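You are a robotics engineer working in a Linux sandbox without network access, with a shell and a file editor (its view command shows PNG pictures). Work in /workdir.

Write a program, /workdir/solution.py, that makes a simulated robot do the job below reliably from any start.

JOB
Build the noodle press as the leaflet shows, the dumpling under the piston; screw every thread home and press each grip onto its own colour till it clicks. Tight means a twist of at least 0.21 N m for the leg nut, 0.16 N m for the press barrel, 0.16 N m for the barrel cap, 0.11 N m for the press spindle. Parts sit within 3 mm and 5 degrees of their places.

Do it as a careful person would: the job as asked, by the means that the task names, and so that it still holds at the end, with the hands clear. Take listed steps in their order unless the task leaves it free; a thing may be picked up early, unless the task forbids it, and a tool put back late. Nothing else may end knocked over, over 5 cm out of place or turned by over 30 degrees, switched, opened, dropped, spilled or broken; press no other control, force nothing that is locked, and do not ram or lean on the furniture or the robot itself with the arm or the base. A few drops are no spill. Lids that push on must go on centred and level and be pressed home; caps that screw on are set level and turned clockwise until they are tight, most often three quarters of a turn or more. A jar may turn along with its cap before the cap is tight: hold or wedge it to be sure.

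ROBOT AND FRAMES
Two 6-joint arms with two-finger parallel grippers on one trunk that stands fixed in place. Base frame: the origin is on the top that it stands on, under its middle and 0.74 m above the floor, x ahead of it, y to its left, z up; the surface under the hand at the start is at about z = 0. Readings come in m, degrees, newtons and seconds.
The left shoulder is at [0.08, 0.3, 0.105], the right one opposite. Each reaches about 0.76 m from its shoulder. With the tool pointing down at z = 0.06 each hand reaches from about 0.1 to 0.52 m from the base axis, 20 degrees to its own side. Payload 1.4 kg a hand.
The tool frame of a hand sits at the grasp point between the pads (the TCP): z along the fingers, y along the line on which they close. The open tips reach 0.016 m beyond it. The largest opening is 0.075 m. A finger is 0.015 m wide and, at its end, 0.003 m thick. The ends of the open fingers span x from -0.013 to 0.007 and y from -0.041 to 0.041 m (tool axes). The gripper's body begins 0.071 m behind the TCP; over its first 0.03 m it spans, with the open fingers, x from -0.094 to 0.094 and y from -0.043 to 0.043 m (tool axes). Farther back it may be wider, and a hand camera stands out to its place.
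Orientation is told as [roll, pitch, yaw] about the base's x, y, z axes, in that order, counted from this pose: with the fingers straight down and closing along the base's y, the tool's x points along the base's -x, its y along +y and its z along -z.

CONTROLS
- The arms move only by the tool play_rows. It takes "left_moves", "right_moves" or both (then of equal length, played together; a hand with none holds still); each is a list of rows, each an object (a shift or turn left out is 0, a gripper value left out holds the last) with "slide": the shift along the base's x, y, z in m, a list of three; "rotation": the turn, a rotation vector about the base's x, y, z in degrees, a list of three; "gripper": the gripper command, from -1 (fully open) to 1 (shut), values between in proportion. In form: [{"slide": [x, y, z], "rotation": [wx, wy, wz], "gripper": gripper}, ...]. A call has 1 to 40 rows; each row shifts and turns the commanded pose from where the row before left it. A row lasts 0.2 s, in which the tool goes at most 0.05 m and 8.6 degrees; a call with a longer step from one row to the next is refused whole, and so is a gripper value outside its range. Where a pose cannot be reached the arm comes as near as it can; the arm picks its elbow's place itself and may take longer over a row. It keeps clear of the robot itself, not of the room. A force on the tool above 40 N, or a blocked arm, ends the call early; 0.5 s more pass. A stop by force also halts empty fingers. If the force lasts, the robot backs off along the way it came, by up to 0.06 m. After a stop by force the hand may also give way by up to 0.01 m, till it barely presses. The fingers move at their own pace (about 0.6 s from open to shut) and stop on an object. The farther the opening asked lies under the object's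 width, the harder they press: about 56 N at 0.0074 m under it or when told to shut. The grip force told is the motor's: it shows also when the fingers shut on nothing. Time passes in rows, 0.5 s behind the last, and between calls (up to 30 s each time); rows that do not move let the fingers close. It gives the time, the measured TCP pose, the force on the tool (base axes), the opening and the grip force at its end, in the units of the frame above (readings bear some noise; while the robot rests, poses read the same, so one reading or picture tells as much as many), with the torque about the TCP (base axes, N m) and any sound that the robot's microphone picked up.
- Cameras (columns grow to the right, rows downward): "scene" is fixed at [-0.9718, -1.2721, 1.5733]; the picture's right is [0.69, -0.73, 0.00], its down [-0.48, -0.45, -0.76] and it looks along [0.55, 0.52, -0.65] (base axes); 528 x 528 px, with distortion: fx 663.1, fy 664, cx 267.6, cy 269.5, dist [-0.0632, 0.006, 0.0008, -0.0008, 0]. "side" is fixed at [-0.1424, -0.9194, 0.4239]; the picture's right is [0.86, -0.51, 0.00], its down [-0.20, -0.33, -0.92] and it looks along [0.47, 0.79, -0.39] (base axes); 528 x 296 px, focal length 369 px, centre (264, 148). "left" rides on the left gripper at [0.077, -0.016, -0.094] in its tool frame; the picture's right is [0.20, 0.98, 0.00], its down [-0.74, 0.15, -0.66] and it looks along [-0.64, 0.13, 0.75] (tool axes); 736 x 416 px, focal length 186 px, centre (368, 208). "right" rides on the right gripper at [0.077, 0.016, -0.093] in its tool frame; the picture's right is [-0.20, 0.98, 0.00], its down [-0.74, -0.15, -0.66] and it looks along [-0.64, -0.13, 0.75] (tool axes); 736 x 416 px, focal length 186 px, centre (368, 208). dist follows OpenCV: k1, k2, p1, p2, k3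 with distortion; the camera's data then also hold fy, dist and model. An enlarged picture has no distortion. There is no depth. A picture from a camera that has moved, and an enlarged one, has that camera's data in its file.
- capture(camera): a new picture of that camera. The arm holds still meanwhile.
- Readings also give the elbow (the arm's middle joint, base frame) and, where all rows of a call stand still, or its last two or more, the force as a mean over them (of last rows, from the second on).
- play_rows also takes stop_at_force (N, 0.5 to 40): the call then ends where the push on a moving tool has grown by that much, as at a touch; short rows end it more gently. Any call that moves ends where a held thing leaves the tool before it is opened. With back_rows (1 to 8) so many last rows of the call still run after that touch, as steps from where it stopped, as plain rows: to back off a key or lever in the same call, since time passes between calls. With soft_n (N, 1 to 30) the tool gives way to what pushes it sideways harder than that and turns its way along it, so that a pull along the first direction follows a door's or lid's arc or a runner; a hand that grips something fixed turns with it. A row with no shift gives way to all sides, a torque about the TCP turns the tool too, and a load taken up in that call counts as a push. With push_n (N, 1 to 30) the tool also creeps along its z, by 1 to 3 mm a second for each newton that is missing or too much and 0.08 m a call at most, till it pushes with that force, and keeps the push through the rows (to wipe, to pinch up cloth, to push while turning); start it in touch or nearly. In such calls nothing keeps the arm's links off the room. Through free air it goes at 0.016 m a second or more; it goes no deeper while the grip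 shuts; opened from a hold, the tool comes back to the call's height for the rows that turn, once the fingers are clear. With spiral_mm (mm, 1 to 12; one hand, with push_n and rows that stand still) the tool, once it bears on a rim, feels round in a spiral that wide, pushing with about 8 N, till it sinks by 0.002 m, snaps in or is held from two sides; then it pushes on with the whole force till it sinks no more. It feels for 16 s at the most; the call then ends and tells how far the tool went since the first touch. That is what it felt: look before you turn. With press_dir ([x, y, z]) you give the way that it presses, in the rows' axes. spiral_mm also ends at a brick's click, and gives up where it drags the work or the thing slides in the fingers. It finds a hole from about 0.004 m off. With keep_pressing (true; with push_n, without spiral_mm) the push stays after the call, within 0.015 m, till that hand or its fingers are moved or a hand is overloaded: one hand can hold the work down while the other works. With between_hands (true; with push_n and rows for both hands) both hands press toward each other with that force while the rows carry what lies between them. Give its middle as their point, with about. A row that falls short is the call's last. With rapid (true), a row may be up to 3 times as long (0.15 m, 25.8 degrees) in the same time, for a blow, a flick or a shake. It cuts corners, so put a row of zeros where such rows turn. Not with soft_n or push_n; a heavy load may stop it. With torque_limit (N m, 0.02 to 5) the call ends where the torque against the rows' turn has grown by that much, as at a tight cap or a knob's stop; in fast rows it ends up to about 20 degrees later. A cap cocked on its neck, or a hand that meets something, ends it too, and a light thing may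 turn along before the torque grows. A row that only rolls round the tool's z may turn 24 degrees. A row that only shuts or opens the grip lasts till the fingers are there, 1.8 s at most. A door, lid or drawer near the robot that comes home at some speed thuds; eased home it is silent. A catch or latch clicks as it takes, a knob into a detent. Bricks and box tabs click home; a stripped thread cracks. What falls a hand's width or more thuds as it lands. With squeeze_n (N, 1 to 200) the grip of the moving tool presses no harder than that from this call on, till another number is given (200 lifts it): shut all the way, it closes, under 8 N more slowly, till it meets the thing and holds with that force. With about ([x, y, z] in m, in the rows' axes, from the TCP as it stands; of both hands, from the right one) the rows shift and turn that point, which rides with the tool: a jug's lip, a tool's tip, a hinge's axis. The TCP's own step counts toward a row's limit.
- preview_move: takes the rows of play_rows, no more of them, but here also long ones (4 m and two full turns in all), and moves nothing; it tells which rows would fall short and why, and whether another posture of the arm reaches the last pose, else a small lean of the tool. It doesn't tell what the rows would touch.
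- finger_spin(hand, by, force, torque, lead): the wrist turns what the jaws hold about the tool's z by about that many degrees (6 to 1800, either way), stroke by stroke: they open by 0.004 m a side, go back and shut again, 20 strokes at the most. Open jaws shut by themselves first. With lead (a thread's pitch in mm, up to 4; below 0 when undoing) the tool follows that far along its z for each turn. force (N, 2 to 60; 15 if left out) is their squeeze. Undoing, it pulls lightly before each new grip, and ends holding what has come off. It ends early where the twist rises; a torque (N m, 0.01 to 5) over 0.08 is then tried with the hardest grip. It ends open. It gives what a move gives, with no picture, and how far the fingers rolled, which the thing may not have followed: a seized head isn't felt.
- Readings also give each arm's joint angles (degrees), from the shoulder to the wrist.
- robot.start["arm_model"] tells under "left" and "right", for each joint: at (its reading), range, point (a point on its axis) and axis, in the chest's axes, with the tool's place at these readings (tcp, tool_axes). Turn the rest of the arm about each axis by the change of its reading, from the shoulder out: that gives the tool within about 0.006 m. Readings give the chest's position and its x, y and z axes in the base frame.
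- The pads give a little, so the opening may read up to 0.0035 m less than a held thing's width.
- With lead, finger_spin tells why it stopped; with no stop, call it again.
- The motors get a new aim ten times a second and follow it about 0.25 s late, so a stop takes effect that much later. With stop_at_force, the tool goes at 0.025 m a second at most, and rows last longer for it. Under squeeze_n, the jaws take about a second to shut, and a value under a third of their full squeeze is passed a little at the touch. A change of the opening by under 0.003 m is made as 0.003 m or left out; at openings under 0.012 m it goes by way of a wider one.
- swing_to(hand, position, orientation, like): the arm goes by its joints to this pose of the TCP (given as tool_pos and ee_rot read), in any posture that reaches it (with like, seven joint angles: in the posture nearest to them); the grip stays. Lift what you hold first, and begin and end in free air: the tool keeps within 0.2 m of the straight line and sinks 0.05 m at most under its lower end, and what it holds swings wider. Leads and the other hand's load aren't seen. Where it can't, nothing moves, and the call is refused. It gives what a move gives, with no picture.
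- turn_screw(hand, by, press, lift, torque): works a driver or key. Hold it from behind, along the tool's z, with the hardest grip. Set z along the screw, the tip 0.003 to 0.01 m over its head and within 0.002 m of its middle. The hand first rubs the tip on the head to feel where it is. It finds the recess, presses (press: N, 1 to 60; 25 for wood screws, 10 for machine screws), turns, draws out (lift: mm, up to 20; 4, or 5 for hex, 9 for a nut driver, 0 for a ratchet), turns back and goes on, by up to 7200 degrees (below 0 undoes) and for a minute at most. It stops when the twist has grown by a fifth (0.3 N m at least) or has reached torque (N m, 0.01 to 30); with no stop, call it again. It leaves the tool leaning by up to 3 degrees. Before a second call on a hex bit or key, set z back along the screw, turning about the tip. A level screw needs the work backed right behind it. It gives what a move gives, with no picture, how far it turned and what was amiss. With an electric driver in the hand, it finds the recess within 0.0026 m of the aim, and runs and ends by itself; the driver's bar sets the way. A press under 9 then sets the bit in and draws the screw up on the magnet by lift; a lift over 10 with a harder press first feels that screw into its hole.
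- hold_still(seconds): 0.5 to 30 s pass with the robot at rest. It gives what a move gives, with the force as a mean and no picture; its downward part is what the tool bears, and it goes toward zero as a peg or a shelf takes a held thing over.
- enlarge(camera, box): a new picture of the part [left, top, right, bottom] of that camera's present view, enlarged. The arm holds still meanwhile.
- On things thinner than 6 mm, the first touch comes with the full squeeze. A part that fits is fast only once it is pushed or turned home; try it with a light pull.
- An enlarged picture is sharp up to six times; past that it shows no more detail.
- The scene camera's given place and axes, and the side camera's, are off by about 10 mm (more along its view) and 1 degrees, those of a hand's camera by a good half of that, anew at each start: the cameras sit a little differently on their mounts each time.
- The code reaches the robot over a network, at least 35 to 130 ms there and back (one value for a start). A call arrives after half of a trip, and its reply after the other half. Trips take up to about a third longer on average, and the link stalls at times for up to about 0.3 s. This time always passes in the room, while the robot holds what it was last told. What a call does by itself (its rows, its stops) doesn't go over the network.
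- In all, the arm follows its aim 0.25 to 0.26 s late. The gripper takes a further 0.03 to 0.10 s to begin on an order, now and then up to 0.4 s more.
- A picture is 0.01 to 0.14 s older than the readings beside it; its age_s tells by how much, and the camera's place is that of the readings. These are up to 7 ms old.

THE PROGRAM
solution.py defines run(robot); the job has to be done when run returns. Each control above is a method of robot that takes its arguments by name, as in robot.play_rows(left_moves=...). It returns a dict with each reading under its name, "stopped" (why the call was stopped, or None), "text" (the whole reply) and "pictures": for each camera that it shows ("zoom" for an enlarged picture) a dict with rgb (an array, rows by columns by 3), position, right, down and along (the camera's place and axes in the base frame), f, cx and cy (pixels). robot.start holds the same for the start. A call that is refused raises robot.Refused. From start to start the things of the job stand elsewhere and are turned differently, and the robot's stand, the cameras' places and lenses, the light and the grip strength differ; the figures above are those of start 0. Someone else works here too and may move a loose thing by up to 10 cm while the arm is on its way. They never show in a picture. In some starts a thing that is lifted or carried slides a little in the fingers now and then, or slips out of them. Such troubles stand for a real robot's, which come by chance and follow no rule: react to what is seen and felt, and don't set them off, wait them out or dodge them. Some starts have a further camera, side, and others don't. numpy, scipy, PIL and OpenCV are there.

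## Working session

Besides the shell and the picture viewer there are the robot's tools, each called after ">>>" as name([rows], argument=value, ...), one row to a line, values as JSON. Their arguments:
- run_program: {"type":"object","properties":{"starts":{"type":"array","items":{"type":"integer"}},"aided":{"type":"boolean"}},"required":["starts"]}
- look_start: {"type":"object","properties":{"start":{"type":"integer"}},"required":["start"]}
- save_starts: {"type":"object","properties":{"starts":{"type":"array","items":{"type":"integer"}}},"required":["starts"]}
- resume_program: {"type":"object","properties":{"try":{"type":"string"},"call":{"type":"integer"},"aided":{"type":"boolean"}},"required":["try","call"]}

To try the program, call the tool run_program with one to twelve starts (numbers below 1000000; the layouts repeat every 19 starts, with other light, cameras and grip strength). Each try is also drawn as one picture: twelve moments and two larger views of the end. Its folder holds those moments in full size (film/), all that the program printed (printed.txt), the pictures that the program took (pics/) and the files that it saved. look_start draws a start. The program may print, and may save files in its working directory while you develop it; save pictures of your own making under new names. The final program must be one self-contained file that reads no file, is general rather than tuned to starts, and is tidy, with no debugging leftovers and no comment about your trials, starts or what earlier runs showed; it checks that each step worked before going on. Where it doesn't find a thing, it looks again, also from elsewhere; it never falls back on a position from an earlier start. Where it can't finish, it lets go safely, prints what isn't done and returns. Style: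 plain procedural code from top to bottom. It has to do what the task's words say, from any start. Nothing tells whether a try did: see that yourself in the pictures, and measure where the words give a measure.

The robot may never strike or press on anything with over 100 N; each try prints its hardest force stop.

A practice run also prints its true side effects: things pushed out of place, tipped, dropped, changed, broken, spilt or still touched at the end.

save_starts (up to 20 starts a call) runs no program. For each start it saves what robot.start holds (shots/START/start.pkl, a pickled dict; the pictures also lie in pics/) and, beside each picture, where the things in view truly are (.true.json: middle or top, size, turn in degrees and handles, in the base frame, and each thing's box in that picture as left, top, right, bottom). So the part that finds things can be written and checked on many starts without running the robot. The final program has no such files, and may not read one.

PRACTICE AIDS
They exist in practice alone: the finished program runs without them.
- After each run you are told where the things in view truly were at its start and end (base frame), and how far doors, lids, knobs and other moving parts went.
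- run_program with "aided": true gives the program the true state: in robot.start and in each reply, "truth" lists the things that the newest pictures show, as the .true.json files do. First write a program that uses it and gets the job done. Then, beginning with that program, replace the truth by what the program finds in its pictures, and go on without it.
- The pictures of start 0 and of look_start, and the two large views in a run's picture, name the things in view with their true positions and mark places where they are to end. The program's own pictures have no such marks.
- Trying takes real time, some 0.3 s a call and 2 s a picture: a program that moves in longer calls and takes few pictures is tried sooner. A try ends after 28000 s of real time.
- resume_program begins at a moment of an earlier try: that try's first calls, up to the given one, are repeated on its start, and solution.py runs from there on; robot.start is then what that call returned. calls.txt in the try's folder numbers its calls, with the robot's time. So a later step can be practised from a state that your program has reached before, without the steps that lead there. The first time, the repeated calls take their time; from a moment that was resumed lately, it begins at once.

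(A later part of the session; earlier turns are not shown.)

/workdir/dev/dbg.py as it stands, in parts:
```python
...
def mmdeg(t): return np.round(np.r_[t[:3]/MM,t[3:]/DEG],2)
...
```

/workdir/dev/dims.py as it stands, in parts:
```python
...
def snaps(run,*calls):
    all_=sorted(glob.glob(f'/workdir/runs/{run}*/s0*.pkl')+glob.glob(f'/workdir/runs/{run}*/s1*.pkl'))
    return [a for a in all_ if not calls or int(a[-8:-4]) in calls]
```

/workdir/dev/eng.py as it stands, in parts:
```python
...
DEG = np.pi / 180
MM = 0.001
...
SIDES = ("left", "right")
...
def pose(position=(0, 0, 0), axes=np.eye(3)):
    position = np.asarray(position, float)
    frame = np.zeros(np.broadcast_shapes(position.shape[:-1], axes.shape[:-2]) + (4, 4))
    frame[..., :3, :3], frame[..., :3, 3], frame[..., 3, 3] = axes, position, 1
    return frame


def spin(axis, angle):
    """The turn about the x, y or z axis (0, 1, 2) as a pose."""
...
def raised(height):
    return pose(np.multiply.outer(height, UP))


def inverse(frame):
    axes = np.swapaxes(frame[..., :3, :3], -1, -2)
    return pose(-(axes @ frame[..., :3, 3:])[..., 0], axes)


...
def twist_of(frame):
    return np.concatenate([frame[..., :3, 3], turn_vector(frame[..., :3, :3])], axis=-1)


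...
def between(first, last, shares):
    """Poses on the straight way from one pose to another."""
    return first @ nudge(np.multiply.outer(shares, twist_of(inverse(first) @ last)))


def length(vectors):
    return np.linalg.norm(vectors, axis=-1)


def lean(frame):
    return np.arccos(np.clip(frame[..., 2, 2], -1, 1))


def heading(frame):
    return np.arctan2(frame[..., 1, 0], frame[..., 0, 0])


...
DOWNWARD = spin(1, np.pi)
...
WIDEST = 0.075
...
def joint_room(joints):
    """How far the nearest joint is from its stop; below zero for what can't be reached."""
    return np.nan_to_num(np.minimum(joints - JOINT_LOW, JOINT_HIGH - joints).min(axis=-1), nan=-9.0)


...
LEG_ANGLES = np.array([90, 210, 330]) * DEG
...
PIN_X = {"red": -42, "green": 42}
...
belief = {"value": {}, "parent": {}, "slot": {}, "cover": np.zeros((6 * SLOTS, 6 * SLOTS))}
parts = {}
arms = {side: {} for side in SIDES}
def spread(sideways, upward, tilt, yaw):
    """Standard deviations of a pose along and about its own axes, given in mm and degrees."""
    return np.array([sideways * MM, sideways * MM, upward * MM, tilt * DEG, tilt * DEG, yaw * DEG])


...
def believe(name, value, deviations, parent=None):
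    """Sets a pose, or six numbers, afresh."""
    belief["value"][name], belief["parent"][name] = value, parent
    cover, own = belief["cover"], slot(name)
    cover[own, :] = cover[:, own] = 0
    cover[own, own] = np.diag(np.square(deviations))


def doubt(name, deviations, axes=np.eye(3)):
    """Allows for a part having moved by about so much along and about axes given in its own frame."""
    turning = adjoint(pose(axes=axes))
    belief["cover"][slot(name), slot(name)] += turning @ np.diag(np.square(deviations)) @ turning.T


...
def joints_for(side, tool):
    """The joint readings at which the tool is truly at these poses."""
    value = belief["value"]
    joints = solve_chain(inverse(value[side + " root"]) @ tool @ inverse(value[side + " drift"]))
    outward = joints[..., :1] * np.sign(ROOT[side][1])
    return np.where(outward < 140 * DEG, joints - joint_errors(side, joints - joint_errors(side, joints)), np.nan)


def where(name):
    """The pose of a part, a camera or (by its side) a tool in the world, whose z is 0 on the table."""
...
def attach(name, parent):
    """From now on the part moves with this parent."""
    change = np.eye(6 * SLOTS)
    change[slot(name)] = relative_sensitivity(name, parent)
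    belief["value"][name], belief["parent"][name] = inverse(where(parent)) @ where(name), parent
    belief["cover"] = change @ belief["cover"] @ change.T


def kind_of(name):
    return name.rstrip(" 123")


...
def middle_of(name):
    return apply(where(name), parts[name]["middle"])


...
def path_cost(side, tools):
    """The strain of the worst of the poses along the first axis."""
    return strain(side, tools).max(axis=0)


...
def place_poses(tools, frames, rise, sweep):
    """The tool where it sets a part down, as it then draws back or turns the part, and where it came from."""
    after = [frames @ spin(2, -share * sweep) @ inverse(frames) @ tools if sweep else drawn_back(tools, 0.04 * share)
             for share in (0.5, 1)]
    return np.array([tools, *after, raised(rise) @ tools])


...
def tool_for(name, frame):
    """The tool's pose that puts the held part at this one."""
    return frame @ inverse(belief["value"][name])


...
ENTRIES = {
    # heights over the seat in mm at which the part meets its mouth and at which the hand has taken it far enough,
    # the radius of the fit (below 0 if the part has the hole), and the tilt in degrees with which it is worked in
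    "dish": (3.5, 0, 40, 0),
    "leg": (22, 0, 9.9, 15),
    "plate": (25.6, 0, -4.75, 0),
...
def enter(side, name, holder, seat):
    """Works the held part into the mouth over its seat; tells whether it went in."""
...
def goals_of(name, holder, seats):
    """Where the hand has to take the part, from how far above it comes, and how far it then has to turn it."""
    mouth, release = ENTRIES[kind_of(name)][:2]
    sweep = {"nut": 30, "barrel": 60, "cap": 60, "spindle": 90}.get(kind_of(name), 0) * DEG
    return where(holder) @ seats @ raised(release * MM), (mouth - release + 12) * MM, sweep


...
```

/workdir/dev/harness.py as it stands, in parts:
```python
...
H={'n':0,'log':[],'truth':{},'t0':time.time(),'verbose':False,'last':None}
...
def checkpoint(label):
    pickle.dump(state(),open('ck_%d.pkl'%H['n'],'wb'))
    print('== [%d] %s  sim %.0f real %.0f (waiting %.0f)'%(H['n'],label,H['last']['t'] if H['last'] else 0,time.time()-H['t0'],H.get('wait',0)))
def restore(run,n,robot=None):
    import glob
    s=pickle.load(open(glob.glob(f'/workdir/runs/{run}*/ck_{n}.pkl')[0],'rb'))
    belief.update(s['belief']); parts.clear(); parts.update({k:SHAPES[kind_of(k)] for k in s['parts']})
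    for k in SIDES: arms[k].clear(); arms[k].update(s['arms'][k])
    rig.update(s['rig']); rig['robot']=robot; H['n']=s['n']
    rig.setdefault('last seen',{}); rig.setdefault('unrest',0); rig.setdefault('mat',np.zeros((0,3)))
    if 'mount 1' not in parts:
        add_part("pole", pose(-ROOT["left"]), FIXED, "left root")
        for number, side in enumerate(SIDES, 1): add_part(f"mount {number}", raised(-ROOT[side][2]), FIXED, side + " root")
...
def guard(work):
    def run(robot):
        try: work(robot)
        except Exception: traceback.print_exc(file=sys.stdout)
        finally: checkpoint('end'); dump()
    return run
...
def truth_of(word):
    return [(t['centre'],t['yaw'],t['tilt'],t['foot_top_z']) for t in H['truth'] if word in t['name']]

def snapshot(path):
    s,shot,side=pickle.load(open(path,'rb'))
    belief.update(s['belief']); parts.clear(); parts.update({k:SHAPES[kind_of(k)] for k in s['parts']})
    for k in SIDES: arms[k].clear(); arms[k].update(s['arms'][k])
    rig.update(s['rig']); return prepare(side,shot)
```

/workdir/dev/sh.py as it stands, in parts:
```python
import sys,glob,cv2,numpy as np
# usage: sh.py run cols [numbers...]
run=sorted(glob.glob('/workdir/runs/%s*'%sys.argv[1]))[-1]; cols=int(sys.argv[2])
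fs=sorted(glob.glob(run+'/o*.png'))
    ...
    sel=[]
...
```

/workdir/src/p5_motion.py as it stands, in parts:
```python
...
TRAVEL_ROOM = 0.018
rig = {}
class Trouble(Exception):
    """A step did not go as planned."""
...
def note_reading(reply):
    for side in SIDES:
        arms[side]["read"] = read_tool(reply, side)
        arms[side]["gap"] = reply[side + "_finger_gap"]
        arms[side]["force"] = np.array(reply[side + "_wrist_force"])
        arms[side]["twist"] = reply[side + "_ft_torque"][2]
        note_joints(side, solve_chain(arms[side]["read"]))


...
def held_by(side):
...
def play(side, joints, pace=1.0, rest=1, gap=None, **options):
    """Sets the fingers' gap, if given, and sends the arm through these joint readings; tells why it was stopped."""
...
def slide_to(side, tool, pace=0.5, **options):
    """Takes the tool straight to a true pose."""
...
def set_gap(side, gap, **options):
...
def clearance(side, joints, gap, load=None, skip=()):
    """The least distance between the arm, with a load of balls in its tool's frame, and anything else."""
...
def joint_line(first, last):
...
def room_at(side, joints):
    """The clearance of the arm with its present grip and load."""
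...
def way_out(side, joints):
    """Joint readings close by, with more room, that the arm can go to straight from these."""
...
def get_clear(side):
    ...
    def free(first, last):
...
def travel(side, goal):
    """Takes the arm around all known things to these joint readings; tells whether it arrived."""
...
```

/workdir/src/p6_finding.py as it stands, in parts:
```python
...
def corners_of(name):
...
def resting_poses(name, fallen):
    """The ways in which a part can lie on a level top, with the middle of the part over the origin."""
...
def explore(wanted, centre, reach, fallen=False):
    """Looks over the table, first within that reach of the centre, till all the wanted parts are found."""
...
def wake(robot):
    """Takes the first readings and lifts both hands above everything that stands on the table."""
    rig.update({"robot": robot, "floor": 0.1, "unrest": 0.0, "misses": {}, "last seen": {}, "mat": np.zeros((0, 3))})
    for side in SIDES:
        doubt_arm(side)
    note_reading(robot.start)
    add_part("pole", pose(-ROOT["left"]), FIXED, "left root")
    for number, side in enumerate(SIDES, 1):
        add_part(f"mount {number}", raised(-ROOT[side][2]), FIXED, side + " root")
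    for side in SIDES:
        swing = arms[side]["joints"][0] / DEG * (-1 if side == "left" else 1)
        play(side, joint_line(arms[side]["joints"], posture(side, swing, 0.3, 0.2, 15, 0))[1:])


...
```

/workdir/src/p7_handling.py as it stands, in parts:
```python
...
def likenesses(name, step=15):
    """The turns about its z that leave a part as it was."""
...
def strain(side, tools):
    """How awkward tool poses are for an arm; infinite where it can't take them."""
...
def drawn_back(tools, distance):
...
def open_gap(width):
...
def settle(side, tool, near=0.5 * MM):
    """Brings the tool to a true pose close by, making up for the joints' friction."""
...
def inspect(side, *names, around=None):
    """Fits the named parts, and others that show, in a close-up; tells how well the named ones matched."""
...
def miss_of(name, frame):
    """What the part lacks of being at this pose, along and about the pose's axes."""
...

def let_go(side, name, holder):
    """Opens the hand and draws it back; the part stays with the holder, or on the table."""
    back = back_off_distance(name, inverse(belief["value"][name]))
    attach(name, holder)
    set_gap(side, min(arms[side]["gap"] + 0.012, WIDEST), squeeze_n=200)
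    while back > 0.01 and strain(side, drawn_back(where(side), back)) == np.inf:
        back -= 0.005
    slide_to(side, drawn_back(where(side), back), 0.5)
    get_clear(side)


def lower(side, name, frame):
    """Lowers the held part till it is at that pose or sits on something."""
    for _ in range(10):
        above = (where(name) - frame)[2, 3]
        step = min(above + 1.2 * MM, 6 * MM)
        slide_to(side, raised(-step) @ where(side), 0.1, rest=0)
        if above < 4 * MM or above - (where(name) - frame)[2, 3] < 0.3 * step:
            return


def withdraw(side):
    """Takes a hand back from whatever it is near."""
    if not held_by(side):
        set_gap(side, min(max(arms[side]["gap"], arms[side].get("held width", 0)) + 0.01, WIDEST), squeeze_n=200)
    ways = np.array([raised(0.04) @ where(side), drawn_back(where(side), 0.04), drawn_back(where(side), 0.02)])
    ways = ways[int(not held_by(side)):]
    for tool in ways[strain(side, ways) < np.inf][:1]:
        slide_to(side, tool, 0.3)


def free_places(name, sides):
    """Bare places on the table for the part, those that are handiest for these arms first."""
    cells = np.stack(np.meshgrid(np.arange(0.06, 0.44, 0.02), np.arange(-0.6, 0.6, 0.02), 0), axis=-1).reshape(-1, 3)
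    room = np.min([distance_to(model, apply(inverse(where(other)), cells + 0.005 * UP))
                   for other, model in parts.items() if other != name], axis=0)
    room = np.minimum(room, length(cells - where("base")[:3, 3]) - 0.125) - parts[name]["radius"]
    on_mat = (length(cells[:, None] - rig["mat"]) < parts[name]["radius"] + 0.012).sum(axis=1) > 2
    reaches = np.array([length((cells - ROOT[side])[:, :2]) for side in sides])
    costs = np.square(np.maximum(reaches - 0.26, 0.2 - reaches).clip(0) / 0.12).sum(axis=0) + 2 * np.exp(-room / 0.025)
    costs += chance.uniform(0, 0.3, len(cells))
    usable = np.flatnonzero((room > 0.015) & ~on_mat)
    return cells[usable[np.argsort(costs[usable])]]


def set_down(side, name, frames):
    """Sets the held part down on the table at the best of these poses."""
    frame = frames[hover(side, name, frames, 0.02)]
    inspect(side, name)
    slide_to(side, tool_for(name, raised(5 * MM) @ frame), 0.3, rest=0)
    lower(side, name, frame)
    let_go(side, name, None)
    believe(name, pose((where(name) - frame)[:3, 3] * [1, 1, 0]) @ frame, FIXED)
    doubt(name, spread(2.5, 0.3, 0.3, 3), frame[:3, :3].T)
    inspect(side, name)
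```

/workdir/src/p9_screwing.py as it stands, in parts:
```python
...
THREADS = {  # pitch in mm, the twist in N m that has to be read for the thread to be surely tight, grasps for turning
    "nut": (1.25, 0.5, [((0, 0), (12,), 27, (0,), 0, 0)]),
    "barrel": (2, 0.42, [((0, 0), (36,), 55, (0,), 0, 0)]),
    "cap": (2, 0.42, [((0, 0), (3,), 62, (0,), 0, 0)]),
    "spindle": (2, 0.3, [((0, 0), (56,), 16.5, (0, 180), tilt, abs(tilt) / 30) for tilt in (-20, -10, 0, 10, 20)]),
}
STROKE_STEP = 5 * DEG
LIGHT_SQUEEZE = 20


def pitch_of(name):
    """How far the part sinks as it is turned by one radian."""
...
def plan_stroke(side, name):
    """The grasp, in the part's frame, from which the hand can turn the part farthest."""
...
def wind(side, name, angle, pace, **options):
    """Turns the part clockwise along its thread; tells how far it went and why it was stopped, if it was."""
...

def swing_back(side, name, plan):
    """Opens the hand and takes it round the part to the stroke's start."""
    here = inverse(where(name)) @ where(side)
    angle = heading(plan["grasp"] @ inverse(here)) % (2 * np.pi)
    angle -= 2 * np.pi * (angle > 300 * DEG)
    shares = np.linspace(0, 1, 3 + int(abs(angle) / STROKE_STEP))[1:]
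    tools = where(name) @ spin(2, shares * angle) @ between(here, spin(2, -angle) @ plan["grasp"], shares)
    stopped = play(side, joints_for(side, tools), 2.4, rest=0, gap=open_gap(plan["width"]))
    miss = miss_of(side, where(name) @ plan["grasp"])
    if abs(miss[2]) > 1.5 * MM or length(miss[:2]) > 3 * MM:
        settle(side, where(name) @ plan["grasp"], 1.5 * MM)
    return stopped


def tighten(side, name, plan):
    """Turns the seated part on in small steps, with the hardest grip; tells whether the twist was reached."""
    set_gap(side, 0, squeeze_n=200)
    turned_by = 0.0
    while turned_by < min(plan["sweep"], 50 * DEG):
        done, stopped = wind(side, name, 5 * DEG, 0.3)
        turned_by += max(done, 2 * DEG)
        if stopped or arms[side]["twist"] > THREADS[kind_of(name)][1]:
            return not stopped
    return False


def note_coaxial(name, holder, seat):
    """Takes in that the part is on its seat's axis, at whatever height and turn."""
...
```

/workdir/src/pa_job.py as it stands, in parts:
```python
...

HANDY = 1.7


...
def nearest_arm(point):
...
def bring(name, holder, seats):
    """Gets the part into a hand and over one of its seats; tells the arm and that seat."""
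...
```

```bash
cd /workdir; python - <<'E'
p='src/p9_screwing.py'; s=open(p).read()
old=s[s.index('def swing_back'):s.index('def tighten')]
new='''def swing_back(side, name, plan):
    """Opens the hand and takes it to the stroke's start: round the part if that way is free."""
    here, gap, start = inverse(where(name)) @ where(side), open_gap(plan["width"]), where(name) @ plan["grasp"]
    angle = heading(plan["grasp"] @ inverse(here)) % (2 * np.pi)
    angle -= 2 * np.pi * (angle > 300 * DEG)
    shares = np.linspace(0, 1, 3 + int(abs(angle) / STROKE_STEP))[1:]
    joints = joints_for(side, where(name) @ spin(2, shares * angle) @ between(here, spin(2, -angle) @ plan["grasp"], shares))
    smooth = np.abs(np.diff(joints, axis=0)).max() < 25 * DEG
    if smooth and clearance(side, joints, gap)[len(joints) // 8:].min() > -0.5 * MM:
        stopped = play(side, joints, 2.4, rest=0, gap=gap, squeeze_n=200)
    else:
        set_gap(side, max(gap, arms[side]["gap"]), squeeze_n=200)
        get_clear(side)
        set_gap(side, gap)
        stopped = not come_to(side, start)
    if stopped:
        raise Trouble("the hand could not get round it")
    miss = miss_of(side, start)
    if abs(miss[2]) > 1.5 * MM or length(miss[:2]) > 3 * MM:
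        settle(side, start, 1.5 * MM)


'''
s=s.replace(old,new)
s=s.replace('LIGHT_SQUEEZE = 20\n','')
s+='''

def height_in_thread(side, name, holder, seat):
    """Looks at the part and tells how far it is above its seat."""
    inspect(side, holder, name, around=corners_of(name))
    miss = miss_of(name, where(holder) @ seat)
    if length(miss[:2]) > 2.5 * MM or lean(inverse(where(holder) @ seat) @ where(name)) > 4 * DEG:
        raise Trouble("it does not sit in its thread")
    note_coaxial(name, holder, seat)
    return miss[2]


def screw_home(side, name, holder, seat):
    """Turns a part that sits in its thread, stroke by stroke, till it is seated and tight."""
    travel_left = ENTRIES[kind_of(name)][1] * MM / pitch_of(name) + 4 * np.pi
    stopped = None
    for stroke in range(60):
        if stroke % 2 == 0 or stopped:
            height = height_in_thread(side, name, holder, seat)
        plan = plan_stroke(side, name)
        if plan["worth"] < 5 * DEG or travel_left < 0:
            break
        swing_back(side, name, plan)
        if stopped and height < 2.5 * MM:
            if tighten(side, name, plan):
                return
            stopped, travel_left = None, travel_left - np.pi
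            continue
        squeeze = np.clip(0.54 / plan["width"], 9, 20)
        done, stopped = wind(side, name, plan["sweep"], 2.4, gap=0, squeeze_n=squeeze, torque_limit=0.13)
        travel_left -= max(done, np.pi / 2)
        if stopped:
            set_gap(side, open_gap(plan["width"]), squeeze_n=200)
    raise Trouble("it did not come tight")
'''
open(p,'w').write(s)

p='src/p5_motion.py'; s=open(p).read()
s+='''

def come_to(side, tool):
    """Travels to a true pose in a narrow place, the last of the way slowly; tells whether it arrived."""
    goal = joints_for(side, tool)
    way = [goal, *way_out(side, goal)] if joint_room(goal) > 0 else [goal]
    return travel(side, way.pop()) and not any(
        play(side, joint_line(arms[side]["joints"], joints)[1:], 0.4, rest=0) for joints in way[::-1])
'''
open(p,'w').write(s)

p='src/p7_handling.py'; s=open(p).read()
old=s[s.index('def let_go'):s.index('def lower')]
new='''def let_go(side, name, holder):
    """Opens the hand; the part stays with the holder, or on the table."""
    attach(name, holder)
    set_gap(side, min(arms[side]["gap"] + 0.012, WIDEST), squeeze_n=200)


def draw_back(side, back=0.04):
    """Takes the hand back along its fingers, and on till it has room."""
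    while back > 0.005 and strain(side, drawn_back(where(side), back)) == np.inf:
        back -= 0.005
    slide_to(side, drawn_back(where(side), back), 0.5, rest=0)
    get_clear(side)


'''
s=s.replace(old,new)
old=s[s.index('def withdraw'):s.index('def free_places')]
new='''def withdraw(side):
    """Takes a hand away from whatever it is near."""
    if held_by(side):
        slide_to(side, raised(0.02) @ where(side), 0.3)
        get_clear(side)
    elif room_at(side, arms[side]["joints"][None])[0] < 0.7 * TRAVEL_ROOM or arms[side]["grip"] > 2:
        set_gap(side, min(arms[side]["gap"] + 0.012, WIDEST), squeeze_n=200)
        draw_back(side)


'''
s=s.replace(old,new)
s=s.replace('''    let_go(side, name, None)
''','''    let_go(side, name, None)
    draw_back(side)
''')
open(p,'w').write(s)
p='src/p5_motion.py'; s=open(p).read()
s=s.replace('''        arms[side]["force"] = np.array(reply[side + "_wrist_force"])
''','''        arms[side]["grip"] = reply[side + "_finger_force"]
        arms[side]["force"] = np.array(reply[side + "_wrist_force"])
''')
open(p,'w').write(s)

p='src/pa_job.py'; s=open(p).read()
s=s.replace('''HANDY = 1.7
''','''STEPS = (  # the leaflet's order: each part, what it goes on, and its seat's height there in mm
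    ("dish", "base", 14), ("leg 1", "base", 14), ("leg 2", "base", 14), ("leg 3", "base", 14), ("plate", "base", 84.4),
    ("nut 1", "leg 1", 80.4), ("nut 2", "leg 2", 80.4), ("nut 3", "leg 3", 80.4), ("die", "plate", 10),
    ("barrel", "plate", 10), ("dumpling", "barrel", 3), ("piston", "barrel", 39), ("cap", "barrel", 68),
    ("spindle", "cap", 1), ("red grip", "spindle", 62), ("green grip", "spindle", 62))
HANDY = 1.7


def seats_of(name, height):
    """The poses in its holder's frame at which the part is in place."""
    if "grip" in name:
        return pose([PIN_X[name.split()[0]] * MM, 0, height * MM]) @ likenesses(name)
    if "leg" not in name:
        return raised(height * MM) @ likenesses("nut" if name == "spindle" else name)
    sockets = spin(2, LEG_ANGLES) @ pose([0.08, 0, height * MM])
    taken = [belief["value"][other][:2, 3] for other in rig["done"] if "leg" in other]
    return np.concatenate([socket @ likenesses(name) for socket in sockets
                           if all(length(socket[:2, 3] - place) > 0.03 for place in taken)])


def seat_under(name, holder, seats):
    """The seat into whose mouth the part has gone; None if it is elsewhere."""
    offsets = inverse(where(holder) @ seats) @ where(name)
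    best = np.argmin(length(offsets[:, :3, 3]) + 0.01 * np.abs(heading(offsets)))
    centred = length(offsets[best, :2, 3]) < (4 if name in ("dish", "dumpling") else 2.5) * MM
    entered = offsets[best, 2, 3] < (ENTRIES[kind_of(name)][0] + 0.5) * MM
    return seats[best] if centred and entered and lean(offsets[best]) < 5 * DEG else None
''')
s+='''

def put_in(name, holder, seats):
    """Takes the part as far into its place as the hand can, and lets go; tells the arm."""
    side, seat = bring(name, holder, seats)
    if not enter(side, name, holder, seat):
        raise Trouble("it did not go in")
    lower(side, name, where(holder) @ seat @ raised(ENTRIES[kind_of(name)][1] * MM))
    let_go(side, name, holder)
    doubt("base", spread(0.4, 0, 0, 0.2))
    if name in ("dumpling", "piston"):
        believe(name, seat, spread(1, 2, 2, 1), holder)
    else:
        doubt(name, spread(1, 1, 1, 2))
    if kind_of(name) not in THREADS:
        draw_back(side)
        inspect(side, name)
    return side


def find(name):
    """Looks for a part that is not where it was."""
    rig["floor"] = 0.1
    found = explore([name], rig["last seen"].get(name, where("base"))[:3, 3] * [1, 1, 0], 0.15, fallen=True)
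    rig["floor"] = 0.0
    if not found:
        raise Trouble("it was not found")


def recover():
    """Frees both hands after a step that went wrong."""
    for side in SIDES:
        withdraw(side)
        for name in held_by(side):
            places = free_places(name, [side])[:30:3]
            set_down(side, name, np.concatenate([pose(place) @ resting_poses(name, False)[0][1] @ likenesses(name) for place in places]))


def install(name, holder, height):
    """Does one step of the leaflet, trying again after any trouble; tells whether it is done."""
    for attempt in range(10):
        rig["unrest"] = 0.4 * attempt
        try:
            if attempt:
                recover()
            if name not in parts:
                find(name)
            seats, side = seats_of(name, height), nearest_arm(middle_of("base"))
            if seat_under(name, holder, seats) is None:
                side = put_in(name, holder, seats)
            seat = seat_under(name, holder, seats)
            if seat is None:
                raise Trouble("it does not sit in its place")
            if kind_of(name) in THREADS:
                screw_home(side, name, holder, seat)
                withdraw(side)
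            rig["done"].append(name)
            return True
        except Trouble as trouble:
            print(f"{name}: {trouble}")
    return False
'''
open(p,'w').write(s)
p='src/p6_finding.py'; s=open(p).read()
s=s.replace('"misses": {}','"done": [], "misses": {}')
open(p,'w').write(s)
p='dev/harness.py'; s=open(p).read()
s=s.replace("rig.setdefault('unrest',0);","rig.setdefault('unrest',0); rig.setdefault('done',[]);")
s=s.replace("    if 'mount 1' not in parts:","    if robot is not None: note_reading(robot.start); H['last']=robot.start; H['truth']=robot.start.get('truth',[])\n    if 'mount 1' not in parts:")
open(p,'w').write(s)
E
cat > dev/trace.py <<'E'
from harness import *
import builtins
def near_truth(name):
    if name not in parts: return []
    return [(t[0][:2],t[1],t[2],t[3][0]) for t in truth_of(kind_of(name).split()[0] if 'grip' in name else kind_of(name)) if length(t[0]-middle_of(name))<.035][:1]
def wrap(fn,before=None,after=None):
    f=getattr(eng,fn)
    def g(*a,**k):
        x=before(*a,**k) if before else None
        r=f(*a,**k)
        if after: after(r,x,*a,**k)
        return r
    setattr(eng,fn,g)
def now(): return '[%d t%.0f]'%(H['n'],H['last']['t'])
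def F(side): r=H['last']; return 'F%s T%.2f g%.1f'%(np.round(r[side+'_wrist_force']).astype(int),r[side+'_ft_torque'][2],r[side+'_finger_gap']/MM)
def rel(name,holder,seat): return mmdeg(miss_of(name,where(holder)@seat)).round(1)[:5] if name in parts else None
wrap('take',lambda name,plan: print(now(),'take',name,plan['side'],'cost %.2f placing %.2f tilt %.0f'%(plan['cost'],plan['placing'],lean(plan['grasp']@DOWNWARD)/DEG),where(name)[:3,3].round(3)))
wrap('set_down',lambda side,name,frames: print(now(),'set down',name))
wrap('look_at_fit',lambda side,name,holder,seat: rel(name,holder,seat),lambda r,x,side,name,holder,seat: print('  ',now(),'fit %.2f'%r,x,rel(name,holder,seat),F(side),near_truth(name)))
wrap('enter',None,lambda r,x,side,name,holder,seat: print('  ',now(),'entered' if r else 'NOT ENTERED',rel(name,holder,seat),F(side)))
wrap('wind',None,lambda r,x,side,name,angle,pace,**o: print('  ',now(),'wind %.0f/%.0f tilt %.0f z%.1f'%(r[0]/DEG,angle/DEG,lean(where(side)@DOWNWARD)/DEG,where(name)[2,3]/MM),F(side),near_truth(name)))
wrap('height_in_thread',None,lambda r,x,side,name,holder,seat: print('  ',now(),'height %.1f'%(r/MM)))
wrap('find',lambda name: print(now(),'find',name),lambda r,x,name: print(now(),'found',name,where(name)[:3,3].round(3),'lean %.0f'%(lean(where(name))/DEG),near_truth(name)))
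def _done(r,x,name,holder,height):
    print(now(),'DONE' if r else 'FAILED',name,near_truth(name)); checkpoint(name)
wrap('install',None,_done)
def do(*names):
    for step in STEPS:
        if step[0] in names: assert eng.install(*step)
E
python dev/build.py
cat > solution.py <<'E'
import sys; sys.path.insert(0,'/workdir/dev')
from trace import *
def work(robot):
    restore('040',600); die=where('die')
    restore('040',636,robot); H['show']=1; del parts['nut 3']
    believe('die',die,spread(2,.2,.1,1))
    do('die','barrel','dumpling','piston','cap')
run=guard(work)
E
mv dev/trace.py dev/traced.py; sed -i 's/from trace import/from traced import/' solution.py; cd dev; python -c "import traced"
```

```text
2028 lines
```

>>> resume_program(try="040_start0", call=636, aided=true)

```text
start 0: the program ran to its end; ended at 1319 s after 338 calls; force stops 0; side effects: none; picture: runs/046_start0/film.png
truly, at the start (base frame, m): press base middle [0.271, -0.11, 0.018], turned -90.0 degrees; noodle dish middle [0.197, 0.315, 0.014], turned 89.0 degrees; press leg middle [0.377, -0.289, 0.054], turned -90.0 degrees; press leg middle [0.377, -0.339, 0.054], turned -90.0 degrees; press leg middle [0.377, -0.389, 0.054], turned -90.0 degrees; press top plate middle [0.161, 0.113, 0.009], turned -107.0 degrees; noodle die middle [0.176, -0.401, 0.008], turned -166.0 degrees; rice dumpling middle [0.484, 0.149, 0.02], turned 95.0 degrees; press piston middle [0.246, -0.279, 0.015], turned -157.0 degrees; leg nut middle [0.416, -0.161, 0.007], turned 70.0 degrees; leg nut middle [0.004, -0.213, 0.007], turned 132.0 degrees; leg nut middle [0.032, -0.11, 0.007], turned -141.0 degrees; press barrel middle [0.343, 0.299, 0.039], turned 100.0 degrees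; barrel cap middle [0.2, -0.536, 0.014], turned -172.0 degrees; press spindle middle [0.377, -0.449, 0.046], turned 0.0 degrees; red spindle grip middle [0.272, -0.39, 0.011], turned -85.0 degrees
truly, at the end (base frame, m): press base middle [0.271, -0.109, 0.018], turned -90.0 degrees; noodle dish middle [0.272, -0.111, 0.028], turned 84.0 degrees; press leg middle [0.232, -0.179, 0.062], turned -31.0 degrees; press leg middle [0.351, -0.109, 0.062], turned -93.0 degrees; press leg middle [0.23, -0.04, 0.062], turned -60.0 degrees; press top plate middle [0.29, -0.109, 0.092], turned -90.0 degrees; noodle die middle [0.271, -0.109, 0.101], turned -32.0 degrees; rice dumpling middle [0.271, -0.11, 0.115], turned 41.0 degrees; press piston middle [0.271, -0.109, 0.148], turned -74.0 degrees; leg nut middle [0.232, -0.179, 0.101], turned 117.0 degrees; leg nut middle [0.351, -0.109, 0.101], turned 71.0 degrees; leg nut middle [0.275, 0.108, 0.007], turned -131.0 degrees; press barrel middle [0.27, -0.11, 0.133], turned 101.0 degrees; barrel cap middle [0.27, -0.11, 0.176], turned -40.0 degrees; press spindle middle [0.378, -0.449, 0.046], turned -1.0 degrees; red spindle grip middle [0.272, -0.39, 0.011], turned -85.0 degrees
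.5] F[0 1 6] T-0.06 g28.9 [([0.27, -0.103], -40.0, 6, 0.167)]
   [898] barrel 0.88 cap 0.77
   [898 t1207] fit 0.77 [ 0.4 -7.5 16.   1.3  3.4] [ 1.2 -7.9 15.9  2.   4. ] F[-3  0 -5] T-0.06 g28.9 [([0.276, -0.105], -39.0, 4, 0.175)]
   [903] barrel 0.62 cap 0.52
   [903 t1212] fit 0.52 [ 1.1 -1.4  9.  -0.8 -0.4] [ 0.3 -2.1  9.3 -0.9 -0.3] F[ 0 -2 10] T0.07 g28.9 [([0.271, -0.11], -39.0, 1, 0.172)]
   [905] barrel 0.84 cap 0.55
   [905 t1213] fit 0.55 [ 1.4 -5.  15.8 -0.8 -0.4] [ 1.3 -4.5 15.4 -0.6 -0.2] F[-2 -2 -5] T0.03 g28.9 [([0.273, -0.108], -39.0, 0, 0.178)]
   [912] barrel 0.61 cap 0.66
   [912 t1220] fit 0.61 [ 0.9 -1.   6.8 -0.8  0.1] [ 0.4 -1.1  6.6  0.   0.7] F[ 2  1 -1] T-0.01 g28.9 [([0.27, -0.11], -40.0, 1, 0.169)]
   [912 t1220] entered [ 0.4 -1.1  6.6  0.   0.7] F[ 2  1 -1] T-0.01 g28.9
   [915] barrel 0.00 cap 0.66
   [915 t1222] height 5.3
   [920 t1231] wind 138/140 tilt 31 z168.1 F[ 1 -4  0] T0.02 g60.9 [([0.27, -0.11], -174.0, 0, 0.167)]
   [925 t1241] wind 135/135 tilt 23 z167.4 F[ 0 -2  0] T0.10 g60.9 [([0.27, -0.11], 54.0, 0, 0.167)]
   [926] barrel 0.75 cap 0.54
   [926 t1241] height 4.5
   [929 t1249] wind 132/135 tilt 30 z166.7 F[-1 -3  0] T0.05 g61.0 [([0.27, -0.11], -51.0, 0, 0.166)]
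   [934 t1258] wind 133/135 tilt 23 z166.0 F[-1 -3  1] T0.03 g60.9 [([0.27, -0.11], -169.0, 0, 0.165)]
   [935] barrel 0.58 cap 0.60
   [935 t1258] height 3.2
   [940 t1267] wind 139/140 tilt 30 z165.5 F[ 1 -5  0] T0.05 g60.7 [([0.27, -0.11], 71.0, 0, 0.165)]
   [945 t1276] wind 138/140 tilt 30 z164.7 F[ 0 -2  0] T0.04 g60.5 [([0.27, -0.11], -39.0, 0, 0.164)]
   [946] cap 0.66
   [946 t1276] height 2.0
   [951 t1286] wind 133/135 tilt 22 z164.3 F[-1 -2  0] T0.07 g60.7 [([0.27, -0.11], -147.0, 0, 0.163)]
   [956 t1294] wind 138/140 tilt 22 z163.5 F[-1 -3  1] T0.08 g61.4 [([0.27, -0.11], 83.0, 0, 0.163)]
   [957] barrel 0.76 cap 0.60
   [957 t1294] height 0.8
   [962] stopped in row 10 (right hand): the torque grew by the amount asked; the commanded pose is now the measured one
   [962 t1304] wind 134/140 tilt 30 z162.9 F[0 2 0] T-0.33 g60.5 [([0.27, -0.11], -33.0, 0, 0.162)]
   [964] cap 0.55
   [964 t1305] height 0.3
   [970 t1314] wind 4/5 tilt 23 z163.1 F[4 1 1] T0.31 g60.7 [([0.27, -0.11], -36.0, 0, 0.162)]
   [971 t1315] wind 4/5 tilt 23 z163.1 F[6 0 2] T0.74 g60.7 [([0.269, -0.11], -40.0, 0, 0.162)]
[974 t1319] DONE cap [([0.27, -0.11], -40.0, 0, 0.162)]
== [974] cap  sim 1319 real 551 (waiting 508)
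== [974] end  sim 1319 real 551 (waiting 508)
```

```bash
cd /workdir; grep -E "take|fit|entered|DONE|: |set down" runs/046_start0/printed.txt | cut -c1-190 | head -60; ls runs/046_start0/o*.png | sed 's/.*o0//;s/.png//' | tr '\n' ' '
```

```text
[638 t892] take die right cost 0.83 placing 0.63 tilt 15 [ 0.171 -0.395  0.   ]
   [661 t914] fit 0.76 [ 3.6  3.8 20.8  0.5 -1. ] [ 6.3  2.1 21.6  4.  -0.4] F[0 1 0] T0.00 g52.4 [([0.265, -0.107], -31.0, 4, 0.113)]
   [667 t921] entered [-0.7 -1.3  1.7  0.7 -0.1] F[-3 -2 -1] T-0.03 g52.4
[671 t926] DONE die [([0.271, -0.109], -32.0, 0, 0.094)]
[671 t926] take barrel right cost 4.93 placing 1.36 tilt 53 [0.334 0.314 0.   ]
   [688 t945] fit 0.76 [ 1.3  1.  20.7 -0.3  0.6] [ 0.7  0.6 19.4 -0.6  0.8] F[ 2  1 -2] T-0.06 g54.6 [([0.271, -0.109], 100.0, 1, 0.112)]
   [693 t949] fit 0.78 [-0.   1.4  5.7  0.5 -0.4] [ 0.4  0.5  5.9  0.2 -0.2] F[ 1 -5  5] T-0.02 g54.6 [([0.27, -0.11], 101.0, 0, 0.1)]
   [693 t949] entered [ 0.4  0.5  5.9  0.2 -0.2] F[ 1 -5  5] T-0.02 g54.6
   [717] stopped in row 12 (right hand): the torque grew by the amount asked; the commanded pose is now the measured one
[727 t1015] DONE barrel [([0.27, -0.11], 101.0, 0, 0.094)]
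[727 t1015] take dumpling right cost 3.67 placing 1.22 tilt 53 [0.471 0.16  0.002]
dumpling: its place can't be reached with this grasp
[745 t1034] set down dumpling
[755 t1052] take dumpling right cost 1.41 placing 1.18 tilt 30 [ 0.103 -0.626  0.   ]
dumpling: it is no longer where it was
[775 t1070] take dumpling right cost 1.90 placing 1.09 tilt 30 [ 0.101 -0.622 -0.006]
dumpling: it is no longer where it was
[801 t1102] take dumpling right cost 1.79 placing 0.95 tilt 23 [ 0.103 -0.619 -0.004]
   [816 t1121] fit 0.00 [ 1.5  0.8 89.6 -0.3 -0.7] [ 1.1  1.4 89.4 -0.2 -0.6] F[ 0  0 -1] T0.05 g37.1 [([0.27, -0.106], 38.0, 0, 0.184)]
   [820 t1125] entered [ 0.5 -0.5 69.9 -0.  -0.1] F[2 2 2] T-0.02 g37.1
[825 t1134] DONE dumpling [([0.272, -0.11], 41.0, 0, 0.097)]
[828 t1136] take piston right cost 0.95 placing 0.72 tilt 23 [ 0.239 -0.272  0.   ]
   [851 t1157] fit 0.67 [-4.6  3.3 51.8  0.1  1.1] [-4.5  2.5 52.4  0.1  1.1] F[0 1 0] T0.03 g14.6 [([0.267, -0.113], -73.0, 1, 0.185)]
   [857 t1164] entered [ 0.7 -1.6 32.8  0.2  0.4] F[-3 -1 -2] T0.00 g14.6
[863 t1169] DONE piston [([0.271, -0.109], -74.0, 0, 0.133)]
[863 t1169] take cap right cost 1.44 placing 1.19 tilt 30 [ 0.197 -0.53  -0.   ]
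   [882 t1192] fit 0.62 [-3.3  6.8 20.4  1.4  1. ] [-6.3  8.8 13.9 -3.1 -4.2] F[ 0  1 -1] T-0.05 g28.9 [([0.267, -0.114], -38.0, 2, 0.175)]
   [887 t1197] fit 0.69 [-0.9  3.   9.2 -0.1  0.2] [-1.2  3.1  9.3 -0.1  0.3] F[-2 -2 11] T-0.04 g28.9 [([0.269, -0.107], -38.0, 4, 0.17)]
   [889 t1198] fit 0.62 [ 0.3 -4.4 14.3 -0.7 -0.1] [ 0.2 -4.4 13.9 -0.9 -0.1] F[-2 -1 -5] T0.04 g28.9 [([0.275, -0.102], -39.0, 3, 0.174)]
   [896 t1205] fit 0.73 [ 2.4 -0.6  7.9 -1.6  0.3] [ 5.  -2.8  8.   2.5  4.5] F[0 1 6] T-0.06 g28.9 [([0.27, -0.103], -40.0, 6, 0.167)]
   [898 t1207] fit 0.77 [ 0.4 -7.5 16.   1.3  3.4] [ 1.2 -7.9 15.9  2.   4. ] F[-3  0 -5] T-0.06 g28.9 [([0.276, -0.105], -39.0, 4, 0.175)]
   [903 t1212] fit 0.52 [ 1.1 -1.4  9.  -0.8 -0.4] [ 0.3 -2.1  9.3 -0.9 -0.3] F[ 0 -2 10] T0.07 g28.9 [([0.271, -0.11], -39.0, 1, 0.172)]
   [905 t1213] fit 0.55 [ 1.4 -5.  15.8 -0.8 -0.4] [ 1.3 -4.5 15.4 -0.6 -0.2] F[-2 -2 -5] T0.03 g28.9 [([0.273, -0.108], -39.0, 0, 0.178)]
   [912 t1220] fit 0.61 [ 0.9 -1.   6.8 -0.8  0.1] [ 0.4 -1.1  6.6  0.   0.7] F[ 2  1 -1] T-0.01 g28.9 [([0.27, -0.11], -40.0, 1, 0.169)]
   [912 t1220] entered [ 0.4 -1.1  6.6  0.   0.7] F[ 2  1 -1] T-0.01 g28.9
   [962] stopped in row 10 (right hand): the torque grew by the amount asked; the commanded pose is now the measured one
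[974 t1319] DONE cap [([0.27, -0.11], -40.0, 0, 0.162)]
642 643 649 654 657 661 671 674 675 680 684 686 688 693 696 707 715 719 731 732 736 742 744 749 755 758 759 761 764 767 770 774 778 779 781 784 788 791 794 797 800 804 805 808 811 813 816 825 833 834 837 843 846 851 863 866 867 870 876 878 882 887 889 896 898 903 905 912 915 926 935 946 957 964 
```

```bash
cd /workdir; python dev/sh.py 046 3 755 758 759 843 851 863 867 878 882 887 926 946
```

```text
/workdir/runs/046_start0 12 (1248, 1656, 3)
```

View /workdir/pics/a.png

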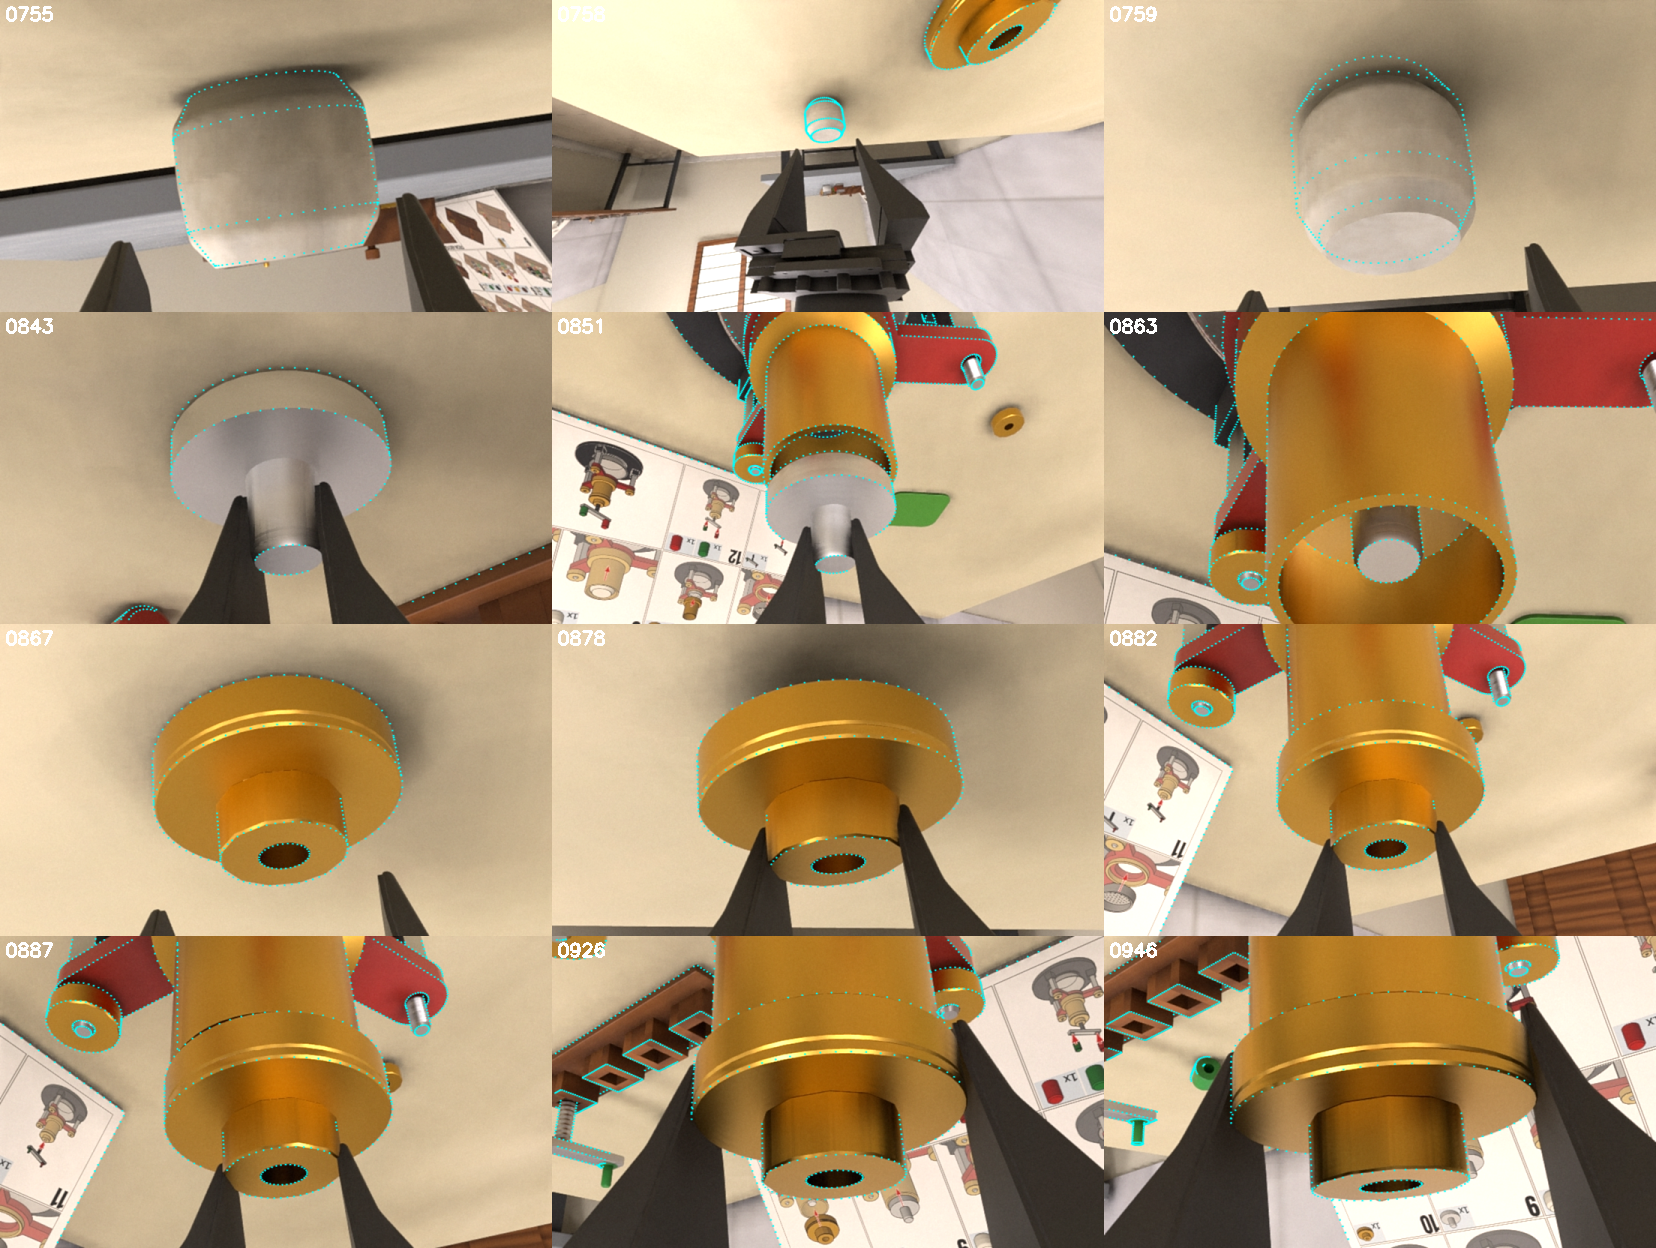

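```bash
cd /workdir; sed -n '/take dumpling right cost 3.67/,/t1102/p' runs/046_start0/printed.txt | cut -c1-150 | head -40; cd dev; python - <<'E'
from dims import *
pic=snapshot(snaps('046',744)[0]); rig['robot']=None
eng.refused_rows=lambda *a: []
side='right';name='dumpling'
goals,rise,sw=goals_of(name,'barrel',seats_of(name,3))
places=place_poses(tool_for(name,goals),goals,rise,sw); costs=path_cost(side,places); ways=np.argsort(costs)[:12]
print(costs[ways], clearance(side,joints_for(side,places[:,ways]),arms[side]['gap']+.006).T*1000)
print(mmdeg(twist_of(belief['value'][name])))
print(room_at(side,arms[side]['joints'][None]), room_at(side,joints_for(side,places[-1,ways[:3]])))
E
```

```text
[727 t1015] take dumpling right cost 3.67 placing 1.22 tilt 53 [0.471 0.16  0.002]
   [731] dumpling 0.55 leaflet 1.00
   [732] dumpling 0.54
   [736] dumpling 0.52
   [742] 
   [744] 
dumpling: its place can't be reached with this grasp
[745 t1034] set down dumpling
   [749] 
   [755] dumpling 0.45
[755 t1052] take dumpling right cost 1.41 placing 1.18 tilt 30 [ 0.103 -0.626  0.   ]
   [758] cap 0.90 dumpling 0.65
   [759] dumpling 0.21
dumpling: it is no longer where it was
[759 t1055] find dumpling
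   [761] spindle 0.88 cap 0.87 red grip 0.93 leaflet 1.00 rack 0.78
   [764] cap 0.97
   [767] cap 0.89
   [770] plate 0.84 base 0.64 spindle 0.74 cap 0.97 leg 1 0.78 barrel 0.92 dish 0.66 leg 2 0.80 leg 3 0.95 piston 0.90 red grip 0.98 green grip 0.88 n
   [774] plate 0.83 base 0.64 spindle 0.85 cap 0.90 leg 1 0.90 dish 0.87 barrel 0.88 leg 2 0.80 leg 3 0.93 piston 0.85 red grip 0.93 green grip 0.81 n
[775 t1070] found dumpling [ 0.101 -0.622 -0.006] lean 1 [([0.105, -0.625], -36.0, 0, 0.0)]
[775 t1070] take dumpling right cost 1.90 placing 1.09 tilt 30 [ 0.101 -0.622 -0.006]
   [778] cap 0.88 dumpling 0.73
   [779] dumpling 0.31
dumpling: it is no longer where it was
[779 t1076] find dumpling
   [781] spindle 0.80 cap 0.84 red grip 0.87 green grip 0.84 leaflet 0.95 rack 0.82
   [784] cap 0.91
   [788] base 0.67 cap 1.00 piston 0.77 red grip 0.89
   [791] spindle 0.83 cap 0.92 green grip 0.78 rack 0.72
   [794] spindle 0.86 cap 0.89 red grip 0.91 leaflet 1.00 rack 0.79
   [797] plate 0.86 base 0.62 spindle 0.78 cap 0.91 barrel 0.89 leg 1 0.86 dish 0.87 leg 2 0.90 piston 0.90 red grip 0.96 green grip 1.00 nut 1 0.91 l
   [800] base 0.75 piston 0.84 red grip 0.94 rack 0.85
[801 t1102] found dumpling [ 0.103 -0.619 -0.004] lean 1 [([0.105, -0.625], -36.0, 0, 0.0)]
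[0.031 0.061 0.284 0.35  0.695 0.778 1.349 1.556   inf   inf   inf   inf] [[   -1.929     4.951    20.998    18.568]
 [   -1.929     4.951    20.998    18.569]
 [   -1.929     4.951    20.998    18.567]
 [   -1.929     4.951    20.998    18.57 ]
 [   -1.929     4.951    20.998    18.566]
 [   -1.929     4.951    20.998    18.572]
 [   -1.929     4.951    20.998    18.566]
 [   -1.929     4.951    20.998    18.573]
 [-1000.    -1000.    -1000.    -1000.   ]
 [-1000.    -1000.    -1000.    -1000.   ]
 [-1000.    -1000.    -1000.    -1000.   ]
 [-1000.    -1000.    -1000.    -1000.   ]]
[  10.48    1.36   20.74   50.22 -120.57  -23.88]
[0.025] [0.015 0.015 0.015]
```

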